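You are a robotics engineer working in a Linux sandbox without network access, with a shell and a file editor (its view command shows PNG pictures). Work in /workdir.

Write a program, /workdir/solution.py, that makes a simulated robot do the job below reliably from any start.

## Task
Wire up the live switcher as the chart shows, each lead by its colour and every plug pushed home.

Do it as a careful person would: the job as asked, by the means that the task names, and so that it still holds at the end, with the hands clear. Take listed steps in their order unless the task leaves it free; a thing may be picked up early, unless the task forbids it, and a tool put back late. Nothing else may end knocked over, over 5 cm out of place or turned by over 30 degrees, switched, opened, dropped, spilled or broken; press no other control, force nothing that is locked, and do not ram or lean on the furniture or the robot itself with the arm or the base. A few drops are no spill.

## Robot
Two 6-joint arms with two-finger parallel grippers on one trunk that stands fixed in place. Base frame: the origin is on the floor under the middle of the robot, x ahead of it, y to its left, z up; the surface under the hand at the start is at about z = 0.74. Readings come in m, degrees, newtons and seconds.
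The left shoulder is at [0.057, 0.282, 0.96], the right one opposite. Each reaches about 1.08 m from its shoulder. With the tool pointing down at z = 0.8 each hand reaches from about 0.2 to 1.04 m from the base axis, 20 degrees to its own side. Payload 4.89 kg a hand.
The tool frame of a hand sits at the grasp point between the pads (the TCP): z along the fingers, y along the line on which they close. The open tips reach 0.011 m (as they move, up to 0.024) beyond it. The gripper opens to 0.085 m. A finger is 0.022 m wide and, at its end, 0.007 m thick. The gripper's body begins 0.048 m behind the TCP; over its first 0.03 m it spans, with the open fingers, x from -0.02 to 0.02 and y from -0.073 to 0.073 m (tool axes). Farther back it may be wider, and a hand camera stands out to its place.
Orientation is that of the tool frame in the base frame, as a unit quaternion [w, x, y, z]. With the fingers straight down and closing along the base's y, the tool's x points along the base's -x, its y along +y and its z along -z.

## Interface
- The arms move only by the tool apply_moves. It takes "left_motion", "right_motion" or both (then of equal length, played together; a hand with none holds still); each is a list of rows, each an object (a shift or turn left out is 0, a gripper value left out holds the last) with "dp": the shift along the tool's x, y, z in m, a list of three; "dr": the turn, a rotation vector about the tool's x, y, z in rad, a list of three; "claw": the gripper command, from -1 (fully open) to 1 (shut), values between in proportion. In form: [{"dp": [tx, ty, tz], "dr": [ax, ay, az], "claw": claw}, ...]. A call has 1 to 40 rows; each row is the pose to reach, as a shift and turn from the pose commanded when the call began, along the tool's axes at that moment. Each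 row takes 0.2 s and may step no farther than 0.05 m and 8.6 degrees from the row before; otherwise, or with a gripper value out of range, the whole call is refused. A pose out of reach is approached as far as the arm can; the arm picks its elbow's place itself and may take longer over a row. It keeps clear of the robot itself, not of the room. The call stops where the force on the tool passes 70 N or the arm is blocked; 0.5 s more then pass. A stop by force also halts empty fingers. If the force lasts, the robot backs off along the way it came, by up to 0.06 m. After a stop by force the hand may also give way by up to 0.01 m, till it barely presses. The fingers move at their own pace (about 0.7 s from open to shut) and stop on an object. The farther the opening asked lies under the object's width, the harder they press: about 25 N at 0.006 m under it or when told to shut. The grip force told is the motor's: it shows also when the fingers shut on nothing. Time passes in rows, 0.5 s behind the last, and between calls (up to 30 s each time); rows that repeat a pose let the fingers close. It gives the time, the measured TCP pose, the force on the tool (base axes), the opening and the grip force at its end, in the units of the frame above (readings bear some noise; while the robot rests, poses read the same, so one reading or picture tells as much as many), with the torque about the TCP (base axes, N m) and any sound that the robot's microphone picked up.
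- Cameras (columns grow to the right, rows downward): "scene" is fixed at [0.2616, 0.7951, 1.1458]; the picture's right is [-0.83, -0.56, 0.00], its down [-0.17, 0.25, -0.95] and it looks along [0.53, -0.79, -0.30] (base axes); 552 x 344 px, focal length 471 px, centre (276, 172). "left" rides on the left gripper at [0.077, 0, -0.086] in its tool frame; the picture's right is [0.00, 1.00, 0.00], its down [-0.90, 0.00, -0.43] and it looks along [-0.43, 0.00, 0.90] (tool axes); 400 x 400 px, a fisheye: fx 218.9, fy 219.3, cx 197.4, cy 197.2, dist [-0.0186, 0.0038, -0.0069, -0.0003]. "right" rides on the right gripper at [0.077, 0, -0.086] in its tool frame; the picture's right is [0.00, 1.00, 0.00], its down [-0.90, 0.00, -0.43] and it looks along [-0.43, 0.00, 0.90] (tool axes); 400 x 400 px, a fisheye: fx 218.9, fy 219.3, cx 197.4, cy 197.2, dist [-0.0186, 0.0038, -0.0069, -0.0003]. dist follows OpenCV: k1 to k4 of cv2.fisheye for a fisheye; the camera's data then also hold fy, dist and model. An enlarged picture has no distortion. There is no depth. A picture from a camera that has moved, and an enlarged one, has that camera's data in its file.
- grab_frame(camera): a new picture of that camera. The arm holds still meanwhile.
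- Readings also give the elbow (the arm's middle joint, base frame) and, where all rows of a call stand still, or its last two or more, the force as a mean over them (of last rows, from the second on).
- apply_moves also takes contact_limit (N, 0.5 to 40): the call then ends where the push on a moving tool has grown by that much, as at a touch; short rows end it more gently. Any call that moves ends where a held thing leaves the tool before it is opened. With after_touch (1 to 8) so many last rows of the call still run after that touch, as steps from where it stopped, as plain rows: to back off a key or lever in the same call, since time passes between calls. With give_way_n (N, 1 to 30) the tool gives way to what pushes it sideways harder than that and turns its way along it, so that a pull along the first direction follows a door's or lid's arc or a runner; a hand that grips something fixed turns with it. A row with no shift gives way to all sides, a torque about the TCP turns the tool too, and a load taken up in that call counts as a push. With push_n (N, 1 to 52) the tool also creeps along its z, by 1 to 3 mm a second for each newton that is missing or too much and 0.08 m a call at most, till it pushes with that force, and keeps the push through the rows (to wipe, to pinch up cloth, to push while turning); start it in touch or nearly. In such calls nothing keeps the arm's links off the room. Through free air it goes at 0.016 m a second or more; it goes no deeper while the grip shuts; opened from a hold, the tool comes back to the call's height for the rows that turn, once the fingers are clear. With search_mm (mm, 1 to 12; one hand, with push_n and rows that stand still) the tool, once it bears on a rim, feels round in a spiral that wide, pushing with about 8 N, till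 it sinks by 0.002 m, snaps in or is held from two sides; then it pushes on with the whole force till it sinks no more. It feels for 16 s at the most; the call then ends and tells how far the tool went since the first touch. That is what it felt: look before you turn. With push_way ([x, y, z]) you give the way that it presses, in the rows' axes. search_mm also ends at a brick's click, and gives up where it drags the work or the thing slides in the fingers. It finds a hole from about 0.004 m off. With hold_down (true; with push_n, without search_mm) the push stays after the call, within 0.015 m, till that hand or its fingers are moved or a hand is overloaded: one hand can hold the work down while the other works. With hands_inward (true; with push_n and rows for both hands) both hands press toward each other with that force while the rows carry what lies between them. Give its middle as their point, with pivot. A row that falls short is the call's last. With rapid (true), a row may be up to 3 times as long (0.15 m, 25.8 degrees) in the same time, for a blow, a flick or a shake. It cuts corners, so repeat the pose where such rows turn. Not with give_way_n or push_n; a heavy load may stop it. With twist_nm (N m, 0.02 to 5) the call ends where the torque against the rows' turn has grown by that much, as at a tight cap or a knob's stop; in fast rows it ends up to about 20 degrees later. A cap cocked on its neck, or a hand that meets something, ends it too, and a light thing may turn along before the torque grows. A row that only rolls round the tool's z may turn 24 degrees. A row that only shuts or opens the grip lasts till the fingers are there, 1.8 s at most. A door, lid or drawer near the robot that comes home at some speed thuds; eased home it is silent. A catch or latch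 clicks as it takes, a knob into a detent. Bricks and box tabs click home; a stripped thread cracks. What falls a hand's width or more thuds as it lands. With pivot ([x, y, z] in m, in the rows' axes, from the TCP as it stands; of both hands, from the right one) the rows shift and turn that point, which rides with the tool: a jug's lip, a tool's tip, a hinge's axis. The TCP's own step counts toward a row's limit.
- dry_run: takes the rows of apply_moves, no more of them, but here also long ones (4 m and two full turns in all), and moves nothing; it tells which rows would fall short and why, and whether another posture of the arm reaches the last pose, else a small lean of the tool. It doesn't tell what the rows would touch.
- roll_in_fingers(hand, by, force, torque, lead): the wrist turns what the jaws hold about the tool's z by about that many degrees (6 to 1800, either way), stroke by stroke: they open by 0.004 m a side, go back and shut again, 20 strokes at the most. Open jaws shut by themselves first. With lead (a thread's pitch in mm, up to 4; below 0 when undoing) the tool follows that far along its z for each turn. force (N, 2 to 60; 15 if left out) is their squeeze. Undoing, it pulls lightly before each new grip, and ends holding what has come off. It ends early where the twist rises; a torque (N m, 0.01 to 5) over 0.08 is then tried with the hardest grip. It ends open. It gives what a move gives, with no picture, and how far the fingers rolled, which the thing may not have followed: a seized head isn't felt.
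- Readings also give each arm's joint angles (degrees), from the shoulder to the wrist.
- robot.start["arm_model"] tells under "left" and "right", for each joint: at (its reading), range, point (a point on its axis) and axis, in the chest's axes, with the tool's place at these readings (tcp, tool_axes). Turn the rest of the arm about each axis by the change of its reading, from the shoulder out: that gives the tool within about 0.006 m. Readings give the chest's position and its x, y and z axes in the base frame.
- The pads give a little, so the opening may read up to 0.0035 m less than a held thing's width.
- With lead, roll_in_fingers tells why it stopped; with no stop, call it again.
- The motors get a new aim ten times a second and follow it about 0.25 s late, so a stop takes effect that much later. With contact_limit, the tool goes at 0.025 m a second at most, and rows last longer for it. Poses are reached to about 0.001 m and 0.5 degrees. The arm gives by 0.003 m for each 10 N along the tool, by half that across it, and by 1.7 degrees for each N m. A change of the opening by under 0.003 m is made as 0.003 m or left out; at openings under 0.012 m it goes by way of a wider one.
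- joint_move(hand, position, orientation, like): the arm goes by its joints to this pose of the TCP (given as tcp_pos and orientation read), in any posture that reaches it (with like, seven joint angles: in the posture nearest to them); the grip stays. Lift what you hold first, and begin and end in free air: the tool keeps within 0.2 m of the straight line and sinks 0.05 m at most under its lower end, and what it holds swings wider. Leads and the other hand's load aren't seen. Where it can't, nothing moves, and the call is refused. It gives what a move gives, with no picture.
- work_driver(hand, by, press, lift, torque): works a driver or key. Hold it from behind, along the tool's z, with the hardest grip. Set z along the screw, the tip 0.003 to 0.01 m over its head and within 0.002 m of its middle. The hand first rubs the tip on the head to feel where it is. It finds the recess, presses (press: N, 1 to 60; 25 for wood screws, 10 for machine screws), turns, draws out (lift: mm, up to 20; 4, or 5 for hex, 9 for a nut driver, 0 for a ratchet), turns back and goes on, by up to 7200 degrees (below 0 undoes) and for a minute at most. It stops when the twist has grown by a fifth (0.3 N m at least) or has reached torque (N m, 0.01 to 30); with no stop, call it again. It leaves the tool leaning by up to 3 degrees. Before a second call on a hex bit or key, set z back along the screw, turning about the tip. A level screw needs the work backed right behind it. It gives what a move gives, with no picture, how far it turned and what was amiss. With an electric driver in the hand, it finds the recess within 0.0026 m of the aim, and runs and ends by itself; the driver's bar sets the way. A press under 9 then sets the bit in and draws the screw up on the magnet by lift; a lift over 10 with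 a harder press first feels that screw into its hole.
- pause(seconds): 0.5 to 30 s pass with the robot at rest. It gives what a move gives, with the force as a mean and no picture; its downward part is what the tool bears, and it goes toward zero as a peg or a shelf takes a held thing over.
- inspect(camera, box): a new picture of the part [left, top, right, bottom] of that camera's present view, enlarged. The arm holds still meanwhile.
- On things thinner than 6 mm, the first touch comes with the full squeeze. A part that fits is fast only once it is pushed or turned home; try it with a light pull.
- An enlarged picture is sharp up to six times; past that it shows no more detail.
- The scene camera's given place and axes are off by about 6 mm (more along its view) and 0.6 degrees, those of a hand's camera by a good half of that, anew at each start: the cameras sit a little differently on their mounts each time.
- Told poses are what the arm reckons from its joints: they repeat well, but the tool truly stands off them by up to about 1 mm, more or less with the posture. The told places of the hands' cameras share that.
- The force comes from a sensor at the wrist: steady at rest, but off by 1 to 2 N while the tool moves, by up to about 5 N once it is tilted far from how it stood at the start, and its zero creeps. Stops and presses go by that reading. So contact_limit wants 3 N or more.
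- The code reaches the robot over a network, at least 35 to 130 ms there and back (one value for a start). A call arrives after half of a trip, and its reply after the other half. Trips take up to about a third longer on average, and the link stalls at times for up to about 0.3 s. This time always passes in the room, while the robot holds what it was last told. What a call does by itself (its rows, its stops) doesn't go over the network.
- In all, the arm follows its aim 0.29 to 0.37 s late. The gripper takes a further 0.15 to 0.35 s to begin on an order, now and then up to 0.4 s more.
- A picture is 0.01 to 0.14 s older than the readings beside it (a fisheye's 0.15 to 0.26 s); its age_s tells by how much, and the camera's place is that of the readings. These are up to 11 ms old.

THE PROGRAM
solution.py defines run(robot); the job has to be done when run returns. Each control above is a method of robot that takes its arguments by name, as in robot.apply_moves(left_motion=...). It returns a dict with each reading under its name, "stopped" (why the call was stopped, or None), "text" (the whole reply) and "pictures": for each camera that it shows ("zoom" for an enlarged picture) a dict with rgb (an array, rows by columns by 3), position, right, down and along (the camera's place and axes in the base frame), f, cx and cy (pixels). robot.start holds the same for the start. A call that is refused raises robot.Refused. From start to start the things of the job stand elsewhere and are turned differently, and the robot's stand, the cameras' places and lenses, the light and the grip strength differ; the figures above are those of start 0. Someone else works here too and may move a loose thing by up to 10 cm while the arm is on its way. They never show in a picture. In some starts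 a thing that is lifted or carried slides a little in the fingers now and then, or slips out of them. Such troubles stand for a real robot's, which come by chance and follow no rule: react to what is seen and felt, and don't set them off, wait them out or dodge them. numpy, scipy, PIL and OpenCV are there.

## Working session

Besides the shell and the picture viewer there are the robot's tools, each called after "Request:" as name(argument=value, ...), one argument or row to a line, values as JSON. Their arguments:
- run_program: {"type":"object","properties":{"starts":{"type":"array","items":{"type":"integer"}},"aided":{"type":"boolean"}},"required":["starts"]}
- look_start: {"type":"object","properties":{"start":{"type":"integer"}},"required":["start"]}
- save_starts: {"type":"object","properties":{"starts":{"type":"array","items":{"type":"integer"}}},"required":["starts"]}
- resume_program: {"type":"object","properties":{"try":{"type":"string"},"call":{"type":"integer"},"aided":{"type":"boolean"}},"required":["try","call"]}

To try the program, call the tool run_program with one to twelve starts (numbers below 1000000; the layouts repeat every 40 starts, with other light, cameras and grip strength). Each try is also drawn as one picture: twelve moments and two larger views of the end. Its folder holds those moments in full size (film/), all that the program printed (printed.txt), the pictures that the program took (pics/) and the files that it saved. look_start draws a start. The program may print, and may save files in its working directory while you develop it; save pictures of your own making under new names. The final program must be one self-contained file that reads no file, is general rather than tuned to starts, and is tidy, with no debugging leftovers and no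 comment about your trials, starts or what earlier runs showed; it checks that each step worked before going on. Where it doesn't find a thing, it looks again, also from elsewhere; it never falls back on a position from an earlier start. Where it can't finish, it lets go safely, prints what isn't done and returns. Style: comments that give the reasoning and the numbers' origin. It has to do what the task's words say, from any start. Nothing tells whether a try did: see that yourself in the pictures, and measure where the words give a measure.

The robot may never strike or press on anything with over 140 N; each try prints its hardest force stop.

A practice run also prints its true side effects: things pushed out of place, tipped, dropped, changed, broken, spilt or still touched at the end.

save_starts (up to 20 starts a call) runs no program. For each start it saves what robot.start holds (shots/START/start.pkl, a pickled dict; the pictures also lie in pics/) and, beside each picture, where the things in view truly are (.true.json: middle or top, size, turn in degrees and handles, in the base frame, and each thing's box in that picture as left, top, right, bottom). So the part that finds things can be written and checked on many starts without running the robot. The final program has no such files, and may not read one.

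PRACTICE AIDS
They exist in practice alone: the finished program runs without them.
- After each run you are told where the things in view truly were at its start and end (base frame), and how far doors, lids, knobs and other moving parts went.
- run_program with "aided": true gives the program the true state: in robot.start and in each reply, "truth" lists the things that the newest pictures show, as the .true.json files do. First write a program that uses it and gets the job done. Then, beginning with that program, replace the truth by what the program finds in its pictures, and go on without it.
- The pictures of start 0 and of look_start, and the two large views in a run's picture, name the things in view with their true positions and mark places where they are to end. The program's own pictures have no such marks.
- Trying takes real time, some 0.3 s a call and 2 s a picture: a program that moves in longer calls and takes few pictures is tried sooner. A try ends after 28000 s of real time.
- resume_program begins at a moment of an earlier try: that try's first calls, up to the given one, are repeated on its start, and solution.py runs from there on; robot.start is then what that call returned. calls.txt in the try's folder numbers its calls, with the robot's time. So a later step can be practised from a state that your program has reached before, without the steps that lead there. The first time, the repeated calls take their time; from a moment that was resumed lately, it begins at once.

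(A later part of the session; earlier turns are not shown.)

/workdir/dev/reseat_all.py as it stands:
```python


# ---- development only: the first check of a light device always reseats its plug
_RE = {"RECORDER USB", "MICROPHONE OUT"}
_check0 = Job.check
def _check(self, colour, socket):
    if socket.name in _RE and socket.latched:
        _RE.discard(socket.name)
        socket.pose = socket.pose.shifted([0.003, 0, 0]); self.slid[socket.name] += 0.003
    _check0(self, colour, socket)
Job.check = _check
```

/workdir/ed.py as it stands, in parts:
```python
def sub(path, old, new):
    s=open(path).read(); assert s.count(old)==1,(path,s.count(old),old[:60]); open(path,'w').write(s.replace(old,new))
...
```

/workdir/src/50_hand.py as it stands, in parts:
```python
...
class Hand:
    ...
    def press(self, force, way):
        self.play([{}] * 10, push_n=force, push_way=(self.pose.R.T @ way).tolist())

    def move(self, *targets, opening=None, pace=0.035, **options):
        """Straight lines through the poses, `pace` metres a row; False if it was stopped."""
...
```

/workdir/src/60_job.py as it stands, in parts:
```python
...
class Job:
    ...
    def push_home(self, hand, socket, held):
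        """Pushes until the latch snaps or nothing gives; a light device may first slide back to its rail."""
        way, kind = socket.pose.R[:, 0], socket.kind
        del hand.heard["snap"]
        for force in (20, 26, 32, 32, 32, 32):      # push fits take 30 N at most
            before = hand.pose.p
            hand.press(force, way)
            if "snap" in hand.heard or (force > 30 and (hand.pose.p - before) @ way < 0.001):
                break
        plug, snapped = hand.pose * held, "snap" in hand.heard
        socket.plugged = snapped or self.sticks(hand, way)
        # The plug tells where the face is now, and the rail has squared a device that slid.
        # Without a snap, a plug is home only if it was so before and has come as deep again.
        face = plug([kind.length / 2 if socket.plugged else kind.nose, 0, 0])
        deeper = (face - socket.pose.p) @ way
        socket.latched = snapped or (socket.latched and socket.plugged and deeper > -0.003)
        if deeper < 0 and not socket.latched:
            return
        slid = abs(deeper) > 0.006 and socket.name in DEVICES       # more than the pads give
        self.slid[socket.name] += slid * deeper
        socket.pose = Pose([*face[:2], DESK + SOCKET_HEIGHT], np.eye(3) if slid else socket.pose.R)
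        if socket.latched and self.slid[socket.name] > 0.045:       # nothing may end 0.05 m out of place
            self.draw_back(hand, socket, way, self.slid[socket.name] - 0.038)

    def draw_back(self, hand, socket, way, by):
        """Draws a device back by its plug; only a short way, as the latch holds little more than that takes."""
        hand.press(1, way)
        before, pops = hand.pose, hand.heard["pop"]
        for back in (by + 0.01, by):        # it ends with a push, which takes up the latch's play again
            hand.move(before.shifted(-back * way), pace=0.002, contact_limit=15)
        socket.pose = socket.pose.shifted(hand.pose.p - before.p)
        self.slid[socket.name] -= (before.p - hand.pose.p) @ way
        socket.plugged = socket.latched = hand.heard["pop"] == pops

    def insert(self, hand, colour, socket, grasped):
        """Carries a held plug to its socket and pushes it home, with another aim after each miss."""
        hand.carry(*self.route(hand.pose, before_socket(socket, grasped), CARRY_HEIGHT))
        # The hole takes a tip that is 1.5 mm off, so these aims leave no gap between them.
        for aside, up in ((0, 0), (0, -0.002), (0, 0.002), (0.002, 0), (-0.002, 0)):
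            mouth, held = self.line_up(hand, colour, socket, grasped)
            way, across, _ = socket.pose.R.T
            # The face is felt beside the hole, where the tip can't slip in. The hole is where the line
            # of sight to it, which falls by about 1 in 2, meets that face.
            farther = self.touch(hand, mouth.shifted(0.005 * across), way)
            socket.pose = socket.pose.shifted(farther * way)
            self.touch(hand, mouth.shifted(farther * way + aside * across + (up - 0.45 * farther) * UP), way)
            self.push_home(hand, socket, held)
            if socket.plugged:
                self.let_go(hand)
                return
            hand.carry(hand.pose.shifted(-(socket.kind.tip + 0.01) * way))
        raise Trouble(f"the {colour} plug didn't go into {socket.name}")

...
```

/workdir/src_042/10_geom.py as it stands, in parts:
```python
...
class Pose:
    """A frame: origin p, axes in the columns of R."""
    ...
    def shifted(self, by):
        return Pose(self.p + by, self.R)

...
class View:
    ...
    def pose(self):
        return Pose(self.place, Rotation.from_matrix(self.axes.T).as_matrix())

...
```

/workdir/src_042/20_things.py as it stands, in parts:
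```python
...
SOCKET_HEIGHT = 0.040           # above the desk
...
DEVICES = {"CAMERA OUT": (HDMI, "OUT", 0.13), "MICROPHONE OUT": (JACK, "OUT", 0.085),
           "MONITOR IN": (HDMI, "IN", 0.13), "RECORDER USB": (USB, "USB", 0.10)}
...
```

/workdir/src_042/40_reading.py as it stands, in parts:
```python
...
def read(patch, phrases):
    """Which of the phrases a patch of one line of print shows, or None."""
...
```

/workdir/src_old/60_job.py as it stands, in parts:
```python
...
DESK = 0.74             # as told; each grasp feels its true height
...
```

```bash
cd /workdir && python3 sm.py 046 'DRAWN|RESEAT|pop|TROUBLE|PLUGGED REC'; python3 - <<'E'
s=open('/workdir/src/60_job.py').read()
a=s.index('        slid = abs(deeper) > 0.006')
b=s.index('    def insert(')
s=s[:a]+'''        slid = abs(deeper) > 0.006 and socket.name in DEVICES       # more than the pads give
        socket.pose = Pose([*face[:2], DESK + SOCKET_HEIGHT], np.eye(3) if slid else socket.pose.R)
        self.slid[socket.name] += deeper
        # Nothing may end 0.05 m out of place; the sum of the slides is good to 0.002 m.
        if socket.latched and socket.name in DEVICES and self.slid[socket.name] > 0.048:
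            self.draw_back(hand, socket, way, self.slid[socket.name] - 0.044)

    def draw_back(self, hand, socket, way, by):
        """Draws a device back by its plug; briefly, as the latch holds little more than that takes."""
        hand.press(1, way)
        before, pops = hand.pose, hand.heard["pop"]
        for back in (by + 0.003, by - 0.001):       # arm and pads stretch by 0.003 m, which is given back
            hand.move(before.shifted(-back * way), pace=0.01)
        socket.pose = socket.pose.shifted(-by * way)
        self.slid[socket.name] -= by
        socket.plugged = socket.latched = hand.heard["pop"] == pops

'''+s[b:]
open('/workdir/src/60_job.py','w').write(s)
from ed import sub
sub('/workdir/dev/reseat_all.py',"; self.slid[socket.name] += 0.003","; self.slid[socket.name] += 0.003  # keeps the sum true")
E
python3 build.py dev/log.py dev/reseat_all.py
```

```text
== 046_start14 plugged 10 missed 0 pull 0 [354 t=642] cpu 34
   [243 t=401]   PLUGGED RECORDER USB (0.9008 -0.2740 0.7800) [13.4 -0.  -0. ] 0.6deg
   [311 t=532] RESEAT RECORDER USB (0.8850 -0.2737 0.7795) y0.7 p1.0 r-0.4 TRUE [0.884, -0.274, 0.78] y1 tilt90
   [321 t=558]   PLUGGED RECORDER USB (0.9091 -0.2724 0.7800) [  14.7 -539.5   -2.1] 1.2deg
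   [331 t=580] RESEAT MICROPHONE OUT (0.8515 0.1215 0.7796) y3.9 p-1.5 r-0.1 TRUE [0.861, 0.121, 0.78] y4 tilt90
   [344 t=614] DRAWN BACK MICROPHONE OUT 0.0137 (0.8898 0.1250 0.7803) None
== 046_start39 plugged 10 missed 0 pull 0 [357 t=662] cpu 35
   [216 t=359] DRAWN BACK RECORDER USB 0.0159 (0.8319 -0.1179 0.7803) None
   [216 t=359]   PLUGGED RECORDER USB (0.8319 -0.1179 0.7803) [43.   0.2 -0.6] 0.6deg
   [315 t=561] RESEAT RECORDER USB (0.8155 -0.1176 0.7794) y0.3 p0.7 r-0.5 TRUE [0.813, -0.118, 0.78] y0 tilt90
   [326 t=590] DRAWN BACK RECORDER USB 0.0157 (0.8314 -0.1174 0.7802) None
   [326 t=590]   PLUGGED RECORDER USB (0.8314 -0.1174 0.7802) [ -11.7 -531.1   -1. ] 2.6deg
   [338 t=612] RESEAT MICROPHONE OUT (0.8333 0.2728 0.7796) y5.4 p-1.4 r-0.1 TRUE [0.842, 0.274, 0.78] y5 tilt90
== 046_start79 plugged 11 missed 0 pull 0 [383 t=684] cpu 35
   [219 t=352] DRAWN BACK RECORDER USB 0.0167 (0.8310 -0.1201 0.7801) None
   [219 t=352]   PLUGGED RECORDER USB (0.8310 -0.1201 0.7801) [43.2 -0.7 -0.6] 0.5deg
   [328 t=552] RESEAT RECORDER USB (0.8152 -0.1201 0.7796) y1.5 p0.4 r-1.1 TRUE [0.813, -0.12, 0.78] y2 tilt90
   [340 t=584] DRAWN BACK RECORDER USB 0.0177 (0.8293 -0.1193 0.7801) None
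   [340 t=584]   PLUGGED RECORDER USB (0.8293 -0.1193 0.7801) [  -7.3 -533.    -0.8] 1.9deg
   [350 t=602] RESEAT SWITCHER MIC (0.8357 0.1843 0.7794) y0.2 p-1.5 r-0.0 TRUE [0.845, 0.184, 0.78] y0 tilt90
   [364 t=635] RESEAT MICROPHONE OUT (0.8328 0.2706 0.7795) y5.2 p-1.0 r-0.0 TRUE [0.842, 0.272, 0.78] y5 tilt90
== 046_start119 plugged 11 missed 0 pull 0 [358 t=700] cpu 35
   [203 t=347]   PLUGGED RECORDER USB (0.8045 -0.1161 0.7800) [17.9  0.4 -0.2] 0.5deg
   [301 t=552] RESEAT RECORDER USB (0.7880 -0.1150 0.7797) y-1.8 p1.1 r-0.1 TRUE [0.788, -0.116, 0.78] y-2 tilt91
   [315 t=590] DRAWN BACK RECORDER USB 0.0233 (0.8296 -0.1163 0.7802) None
   [315 t=590]   PLUGGED RECORDER USB (0.8296 -0.1163 0.7802) [ -17.5 -529.2   -2.3] 2.9deg
   [323 t=609] RESEAT SWITCHER MIC (0.8358 0.1839 0.7800) y0.7 p-0.7 r-0.0 TRUE [0.845, 0.184, 0.78] y1 tilt90
   [338 t=645] RESEAT MICROPHONE OUT (0.8298 0.2709 0.7799) y5.9 p-1.2 r-0.1 TRUE [0.839, 0.272, 0.78] y6 tilt90
== 046_start159 plugged 9 missed 0 pull 0 [358 t=632] cpu 34
   [217 t=349]   PLUGGED RECORDER USB (0.8259 -0.1176 0.7800) [38.2  0.  -0.5] 0.4deg
   [325 t=554] RESEAT RECORDER USB (0.8104 -0.1170 0.7792) y-2.0 p0.7 r0.1 TRUE [0.808, -0.117, 0.78] y-2 tilt90
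   [337 t=587] DRAWN BACK RECORDER USB 0.0172 (0.8292 -0.1178 0.7802) None
   [337 t=587]   PLUGGED RECORDER USB (0.8292 -0.1178 0.7802) [  -8.7 -531.9   -0.9] 2.2deg
== 046_start20039 plugged 9 missed 0 pull 0 [344 t=630] cpu 35
   [208 t=345]   PLUGGED RECORDER USB (0.8038 -0.1158 0.7800) [17.1  0.8 -0.2] 0.6deg
   [320 t=569] RESEAT MICROPHONE OUT (0.8330 0.2724 0.7801) y5.3 p-1.4 r-0.1 TRUE [0.842, 0.272, 0.78] y5 tilt90
```

Request:
run_program(
  starts=[39,79,119,159,199,239],
  aided=true,
)

```text
start 39: the program ran to its end; ended at 684 s after 367 calls; force stops 0; side effects: none; picture: runs/047_start39/film.png
truly, at the start (base frame, m): yellow lead middle [0.671, 0.304, 0.743]; yellow plug middle [0.737, 0.506, 0.746], turned -85.0 degrees; yellow plug middle [0.792, 0.124, 0.746], turned -80.0 degrees; green lead middle [0.658, 0.299, 0.747]; green plug middle [0.748, 0.384, 0.747], turned -104.0 degrees; green plug middle [0.725, 0.2, 0.747], turned -87.0 degrees; blue lead middle [0.601, -0.118, 0.742]; blue plug middle [0.737, 0.052, 0.746], turned -102.0 degrees; blue plug middle [0.656, -0.33, 0.746], turned -102.0 degrees; orange lead middle [0.68, -0.182, 0.743]; orange plug middle [0.733, -0.07, 0.745], turned -83.0 degrees; orange plug middle [0.758, -0.279, 0.745], turned -83.0 degrees; recorder middle [0.867, -0.119, 0.775], turned -92.0 degrees; monitor middle [0.919, -0.27, 0.842], turned -90.0 degrees; desk microphone middle [0.906, 0.279, 0.872], turned -84.0 degrees; remote camera middle [0.92, 0.415, 0.817], turned -90.0 degrees
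truly, at the end (base frame, m): yellow lead middle [0.724, 0.236, 0.758]; yellow plug middle [0.835, 0.415, 0.78], turned -90.0 degrees; yellow plug middle [0.834, 0.058, 0.78], turned -90.0 degrees; green lead middle [0.745, 0.223, 0.771]; green plug middle [0.842, 0.274, 0.78], turned -86.0 degrees; green plug middle [0.845, 0.184, 0.78], turned -89.0 degrees; blue lead middle [0.707, -0.125, 0.758]; blue plug middle [0.834, 0.016, 0.78], turned -90.0 degrees; blue plug middle [0.834, -0.27, 0.78], turned -90.0 degrees; orange lead middle [0.743, -0.068, 0.768]; orange plug middle [0.834, -0.025, 0.78], turned -91.0 degrees; orange plug middle [0.822, -0.121, 0.78], turned -86.0 degrees; recorder middle [0.91, -0.121, 0.775], turned -91.0 degrees; desk microphone middle [0.917, 0.28, 0.872], turned -86.0 degrees; remote camera middle [0.921, 0.415, 0.817], turned -90.0 degrees; monitor middle [0.92, -0.27, 0.842], turned -90.0 degrees
done: every plug is home

start 79: the program ran to its end; ended at 660 s after 375 calls; force stops 0; side effects: none; picture: runs/047_start79/film.png
truly, at the start (base frame, m): yellow lead middle [0.671, 0.304, 0.743]; yellow plug middle [0.737, 0.506, 0.746], turned -85.0 degrees; yellow plug middle [0.792, 0.124, 0.746], turned -80.0 degrees; green lead middle [0.658, 0.299, 0.747]; green plug middle [0.748, 0.384, 0.747], turned -104.0 degrees; green plug middle [0.725, 0.2, 0.747], turned -87.0 degrees; blue lead middle [0.601, -0.118, 0.742]; blue plug middle [0.737, 0.052, 0.746], turned -102.0 degrees; blue plug middle [0.656, -0.33, 0.746], turned -102.0 degrees; orange lead middle [0.68, -0.182, 0.743]; orange plug middle [0.733, -0.07, 0.745], turned -83.0 degrees; orange plug middle [0.758, -0.279,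 0.745], turned -83.0 degrees; recorder middle [0.867, -0.119, 0.775], turned -92.0 degrees; monitor middle [0.919, -0.27, 0.842], turned -90.0 degrees; switcher middle [0.92, 0.08, 0.78], turned -90.0 degrees
truly, at the end (base frame, m): yellow lead middle [0.723, 0.236, 0.757]; yellow plug middle [0.835, 0.414, 0.78], turned -90.0 degrees; yellow plug middle [0.834, 0.058, 0.78], turned -90.0 degrees; green lead middle [0.746, 0.222, 0.769]; green plug middle [0.842, 0.273, 0.78], turned -85.0 degrees; green plug middle [0.845, 0.184, 0.78], turned -90.0 degrees; blue lead middle [0.707, -0.125, 0.758]; blue plug middle [0.834, 0.016, 0.78], turned -90.0 degrees; blue plug middle [0.834, -0.27, 0.78], turned -90.0 degrees; orange lead middle [0.743, -0.069, 0.768]; orange plug middle [0.834, -0.025, 0.78], turned -91.0 degrees; orange plug middle [0.822, -0.123, 0.78], turned -86.0 degrees; desk microphone middle [0.917, 0.279, 0.872], turned -85.0 degrees; recorder middle [0.911, -0.122, 0.775], turned -91.0 degrees; remote camera middle [0.921, 0.415, 0.817], turned -90.0 degrees; monitor middle [0.92, -0.27, 0.842], turned -90.0 degrees
done: every plug is home

start 119: the program ran to its end; ended at 739 s after 379 calls; force stops 0; side effects: none; picture: runs/047_start119/film.png
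truly, at the start (base frame, m): yellow lead middle [0.671, 0.304, 0.743]; yellow plug middle [0.737, 0.506, 0.746], turned -85.0 degrees; yellow plug middle [0.792, 0.124, 0.746], turned -80.0 degrees; green lead middle [0.658, 0.299, 0.747]; green plug middle [0.748, 0.384, 0.747], turned -104.0 degrees; green plug middle [0.725, 0.2, 0.747], turned -87.0 degrees; blue lead middle [0.601, -0.118, 0.742]; blue plug middle [0.737, 0.052, 0.746], turned -102.0 degrees; blue plug middle [0.656, -0.33, 0.746], turned -102.0 degrees; orange lead middle [0.68, -0.182, 0.743]; orange plug middle [0.733, -0.07, 0.745], turned -83.0 degrees; orange plug middle [0.758, -0.279, 0.745], turned -83.0 degrees; desk microphone middle [0.906, 0.279, 0.872], turned -84.0 degrees; remote camera middle [0.92, 0.415, 0.817], turned -90.0 degrees; recorder middle [0.867, -0.119, 0.775], turned -92.0 degrees; switcher middle [0.92, 0.08, 0.78], turned -90.0 degrees
truly, at the end (base frame, m): yellow lead middle [0.723, 0.236, 0.758]; yellow plug middle [0.834, 0.414, 0.78], turned -90.0 degrees; yellow plug middle [0.834, 0.058, 0.78], turned -90.0 degrees; green lead middle [0.745, 0.223, 0.77]; green plug middle [0.842, 0.274, 0.78], turned -86.0 degrees; green plug middle [0.844, 0.184, 0.78], turned -89.0 degrees; blue lead middle [0.707, -0.125, 0.758]; blue plug middle [0.834, 0.016, 0.78], turned -90.0 degrees; blue plug middle [0.834, -0.27, 0.78], turned -90.0 degrees; orange lead middle [0.74, -0.066, 0.766]; orange plug middle [0.834, -0.025, 0.78], turned -91.0 degrees; orange plug middle [0.815, -0.12, 0.779], turned -85.0 degrees; recorder middle [0.903, -0.121, 0.775], turned -92.0 degrees; desk microphone middle [0.917, 0.28, 0.872], turned -85.0 degrees; remote camera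 middle [0.92, 0.415, 0.817], turned -90.0 degrees; monitor middle [0.92, -0.27, 0.842], turned -90.0 degrees
done: every plug is home

start 159: the program ran to its end; ended at 632 s after 356 calls; force stops 0; side effects: none; picture: runs/047_start159/film.png
truly, at the start (base frame, m): yellow lead middle [0.671, 0.304, 0.743]; yellow plug middle [0.737, 0.506, 0.746], turned -85.0 degrees; yellow plug middle [0.792, 0.124, 0.746], turned -80.0 degrees; green lead middle [0.658, 0.299, 0.747]; green plug middle [0.748, 0.384, 0.747], turned -104.0 degrees; green plug middle [0.725, 0.2, 0.747], turned -87.0 degrees; blue lead middle [0.601, -0.118, 0.742]; blue plug middle [0.737, 0.052, 0.746], turned -102.0 degrees; blue plug middle [0.656, -0.33, 0.746], turned -102.0 degrees; orange lead middle [0.68, -0.182, 0.743]; orange plug middle [0.733, -0.07, 0.745], turned -83.0 degrees; orange plug middle [0.758, -0.279, 0.745], turned -83.0 degrees; recorder middle [0.867, -0.119, 0.775], turned -92.0 degrees
truly, at the end (base frame, m): yellow lead middle [0.724, 0.237, 0.757]; yellow plug middle [0.835, 0.414, 0.78], turned -90.0 degrees; yellow plug middle [0.834, 0.058, 0.78], turned -90.0 degrees; green lead middle [0.746, 0.225, 0.767]; green plug middle [0.842, 0.276, 0.78], turned -86.0 degrees; green plug middle [0.845, 0.184, 0.78], turned -90.0 degrees; blue lead middle [0.707, -0.125, 0.758]; blue plug middle [0.834, 0.017, 0.78], turned -90.0 degrees; blue plug middle [0.834, -0.27, 0.78], turned -90.0 degrees; orange lead middle [0.727, -0.054, 0.769]; orange plug middle [0.834, -0.025, 0.78], turned -91.0 degrees; orange plug middle [0.785, -0.116, 0.78], turned -92.0 degrees; recorder middle [0.871, -0.119, 0.775], turned -92.0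 degrees; desk microphone middle [0.918, 0.281, 0.872], turned -86.0 degrees; remote camera middle [0.921, 0.415, 0.817], turned -90.0 degrees; monitor middle [0.92, -0.27, 0.842], turned -90.0 degrees
done: every plug is home

start 199: the program ran to its end; ended at 665 s after 357 calls; force stops 0; side effects: none; picture: runs/047_start199/film.png
truly, at the start (base frame, m): yellow lead middle [0.671, 0.304, 0.743]; yellow plug middle [0.737, 0.506, 0.746], turned -85.0 degrees; yellow plug middle [0.792, 0.124, 0.746], turned -80.0 degrees; green lead middle [0.658, 0.299, 0.747]; green plug middle [0.748, 0.384, 0.747], turned -104.0 degrees; green plug middle [0.725, 0.2, 0.747], turned -87.0 degrees; blue lead middle [0.601, -0.118, 0.742]; blue plug middle [0.737, 0.052, 0.746], turned -102.0 degrees; blue plug middle [0.656, -0.33, 0.746], turned -102.0 degrees; orange lead middle [0.68, -0.182, 0.743]; orange plug middle [0.733, -0.07, 0.745], turned -83.0 degrees; orange plug middle [0.758, -0.279, 0.745], turned -83.0 degrees; remote camera middle [0.92, 0.415, 0.817], turned -90.0 degrees; desk microphone middle [0.906, 0.279, 0.872], turned -84.0 degrees; recorder middle [0.867, -0.119, 0.775], turned -92.0 degrees
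truly, at the end (base frame, m): yellow lead middle [0.723, 0.237, 0.758]; yellow plug middle [0.834, 0.415, 0.78], turned -90.0 degrees; yellow plug middle [0.834, 0.058, 0.78], turned -90.0 degrees; green lead middle [0.746, 0.224, 0.768]; green plug middle [0.842, 0.275, 0.78], turned -86.0 degrees; green plug middle [0.845, 0.184, 0.78], turned -90.0 degrees; blue lead middle [0.708, -0.122, 0.757]; blue plug middle [0.834, 0.018, 0.779], turned -94.0 degrees; blue plug middle [0.834, -0.27, 0.78], turned -90.0 degrees; orange lead middle [0.743, -0.066, 0.767]; orange plug middle [0.834, -0.025, 0.78], turned -92.0 degrees; orange plug middle [0.822, -0.12, 0.78], turned -87.0 degrees; desk microphone middle [0.917, 0.28, 0.872], turned -86.0 degrees; recorder middle [0.91, -0.121, 0.775], turned -92.0 degrees; remote camera middle [0.921, 0.415, 0.817], turned -90.0 degrees; monitor middle [0.92, -0.27, 0.842], turned -90.0 degrees
done: every plug is home

start 239: the program ran to its end; ended at 720 s after 373 calls; force stops 0; side effects: none; picture: runs/047_start239/film.png
truly, at the start (base frame, m): yellow lead middle [0.671, 0.304, 0.743]; yellow plug middle [0.737, 0.507, 0.746], turned -85.0 degrees; yellow plug middle [0.792, 0.124, 0.746], turned -80.0 degrees; green lead middle [0.658, 0.3, 0.747]; green plug middle [0.748, 0.384, 0.747], turned -104.0 degrees; green plug middle [0.725, 0.2, 0.747], turned -87.0 degrees; blue lead middle [0.601, -0.118, 0.742]; blue plug middle [0.737, 0.052, 0.746], turned -102.0 degrees; blue plug middle [0.656, -0.329, 0.746], turned -102.0 degrees; orange lead middle [0.68, -0.182, 0.743]; orange plug middle [0.733, -0.07, 0.745], turned -83.0 degrees; orange plug middle [0.758, -0.278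, 0.745], turned -83.0 degrees; desk microphone middle [0.906, 0.279, 0.872], turned -84.0 degrees; remote camera middle [0.92, 0.415, 0.817], turned -90.0 degrees; switcher middle [0.92, 0.08, 0.78], turned -90.0 degrees
truly, at the end (base frame, m): yellow lead middle [0.724, 0.237, 0.757]; yellow plug middle [0.835, 0.415, 0.78], turned -90.0 degrees; yellow plug middle [0.834, 0.059, 0.78], turned -90.0 degrees; green lead middle [0.745, 0.223, 0.769]; green plug middle [0.842, 0.274, 0.78], turned -85.0 degrees; green plug middle [0.845, 0.185, 0.78], turned -90.0 degrees; blue lead middle [0.707, -0.125, 0.758]; blue plug middle [0.834, 0.017, 0.78], turned -90.0 degrees; blue plug middle [0.834, -0.27, 0.78], turned -90.0 degrees; orange lead middle [0.74, -0.067, 0.767]; orange plug middle [0.834, -0.024, 0.78], turned -91.0 degrees; orange plug middle [0.815, -0.121, 0.779], turned -84.0 degrees; recorder middle [0.903, -0.12, 0.775], turned -91.0 degrees; desk microphone middle [0.917, 0.28, 0.872], turned -85.0 degrees; remote camera middle [0.92, 0.415, 0.817], turned -90.0 degrees; monitor middle [0.92, -0.27, 0.842], turned -90.0 degrees
done: every plug is home
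```

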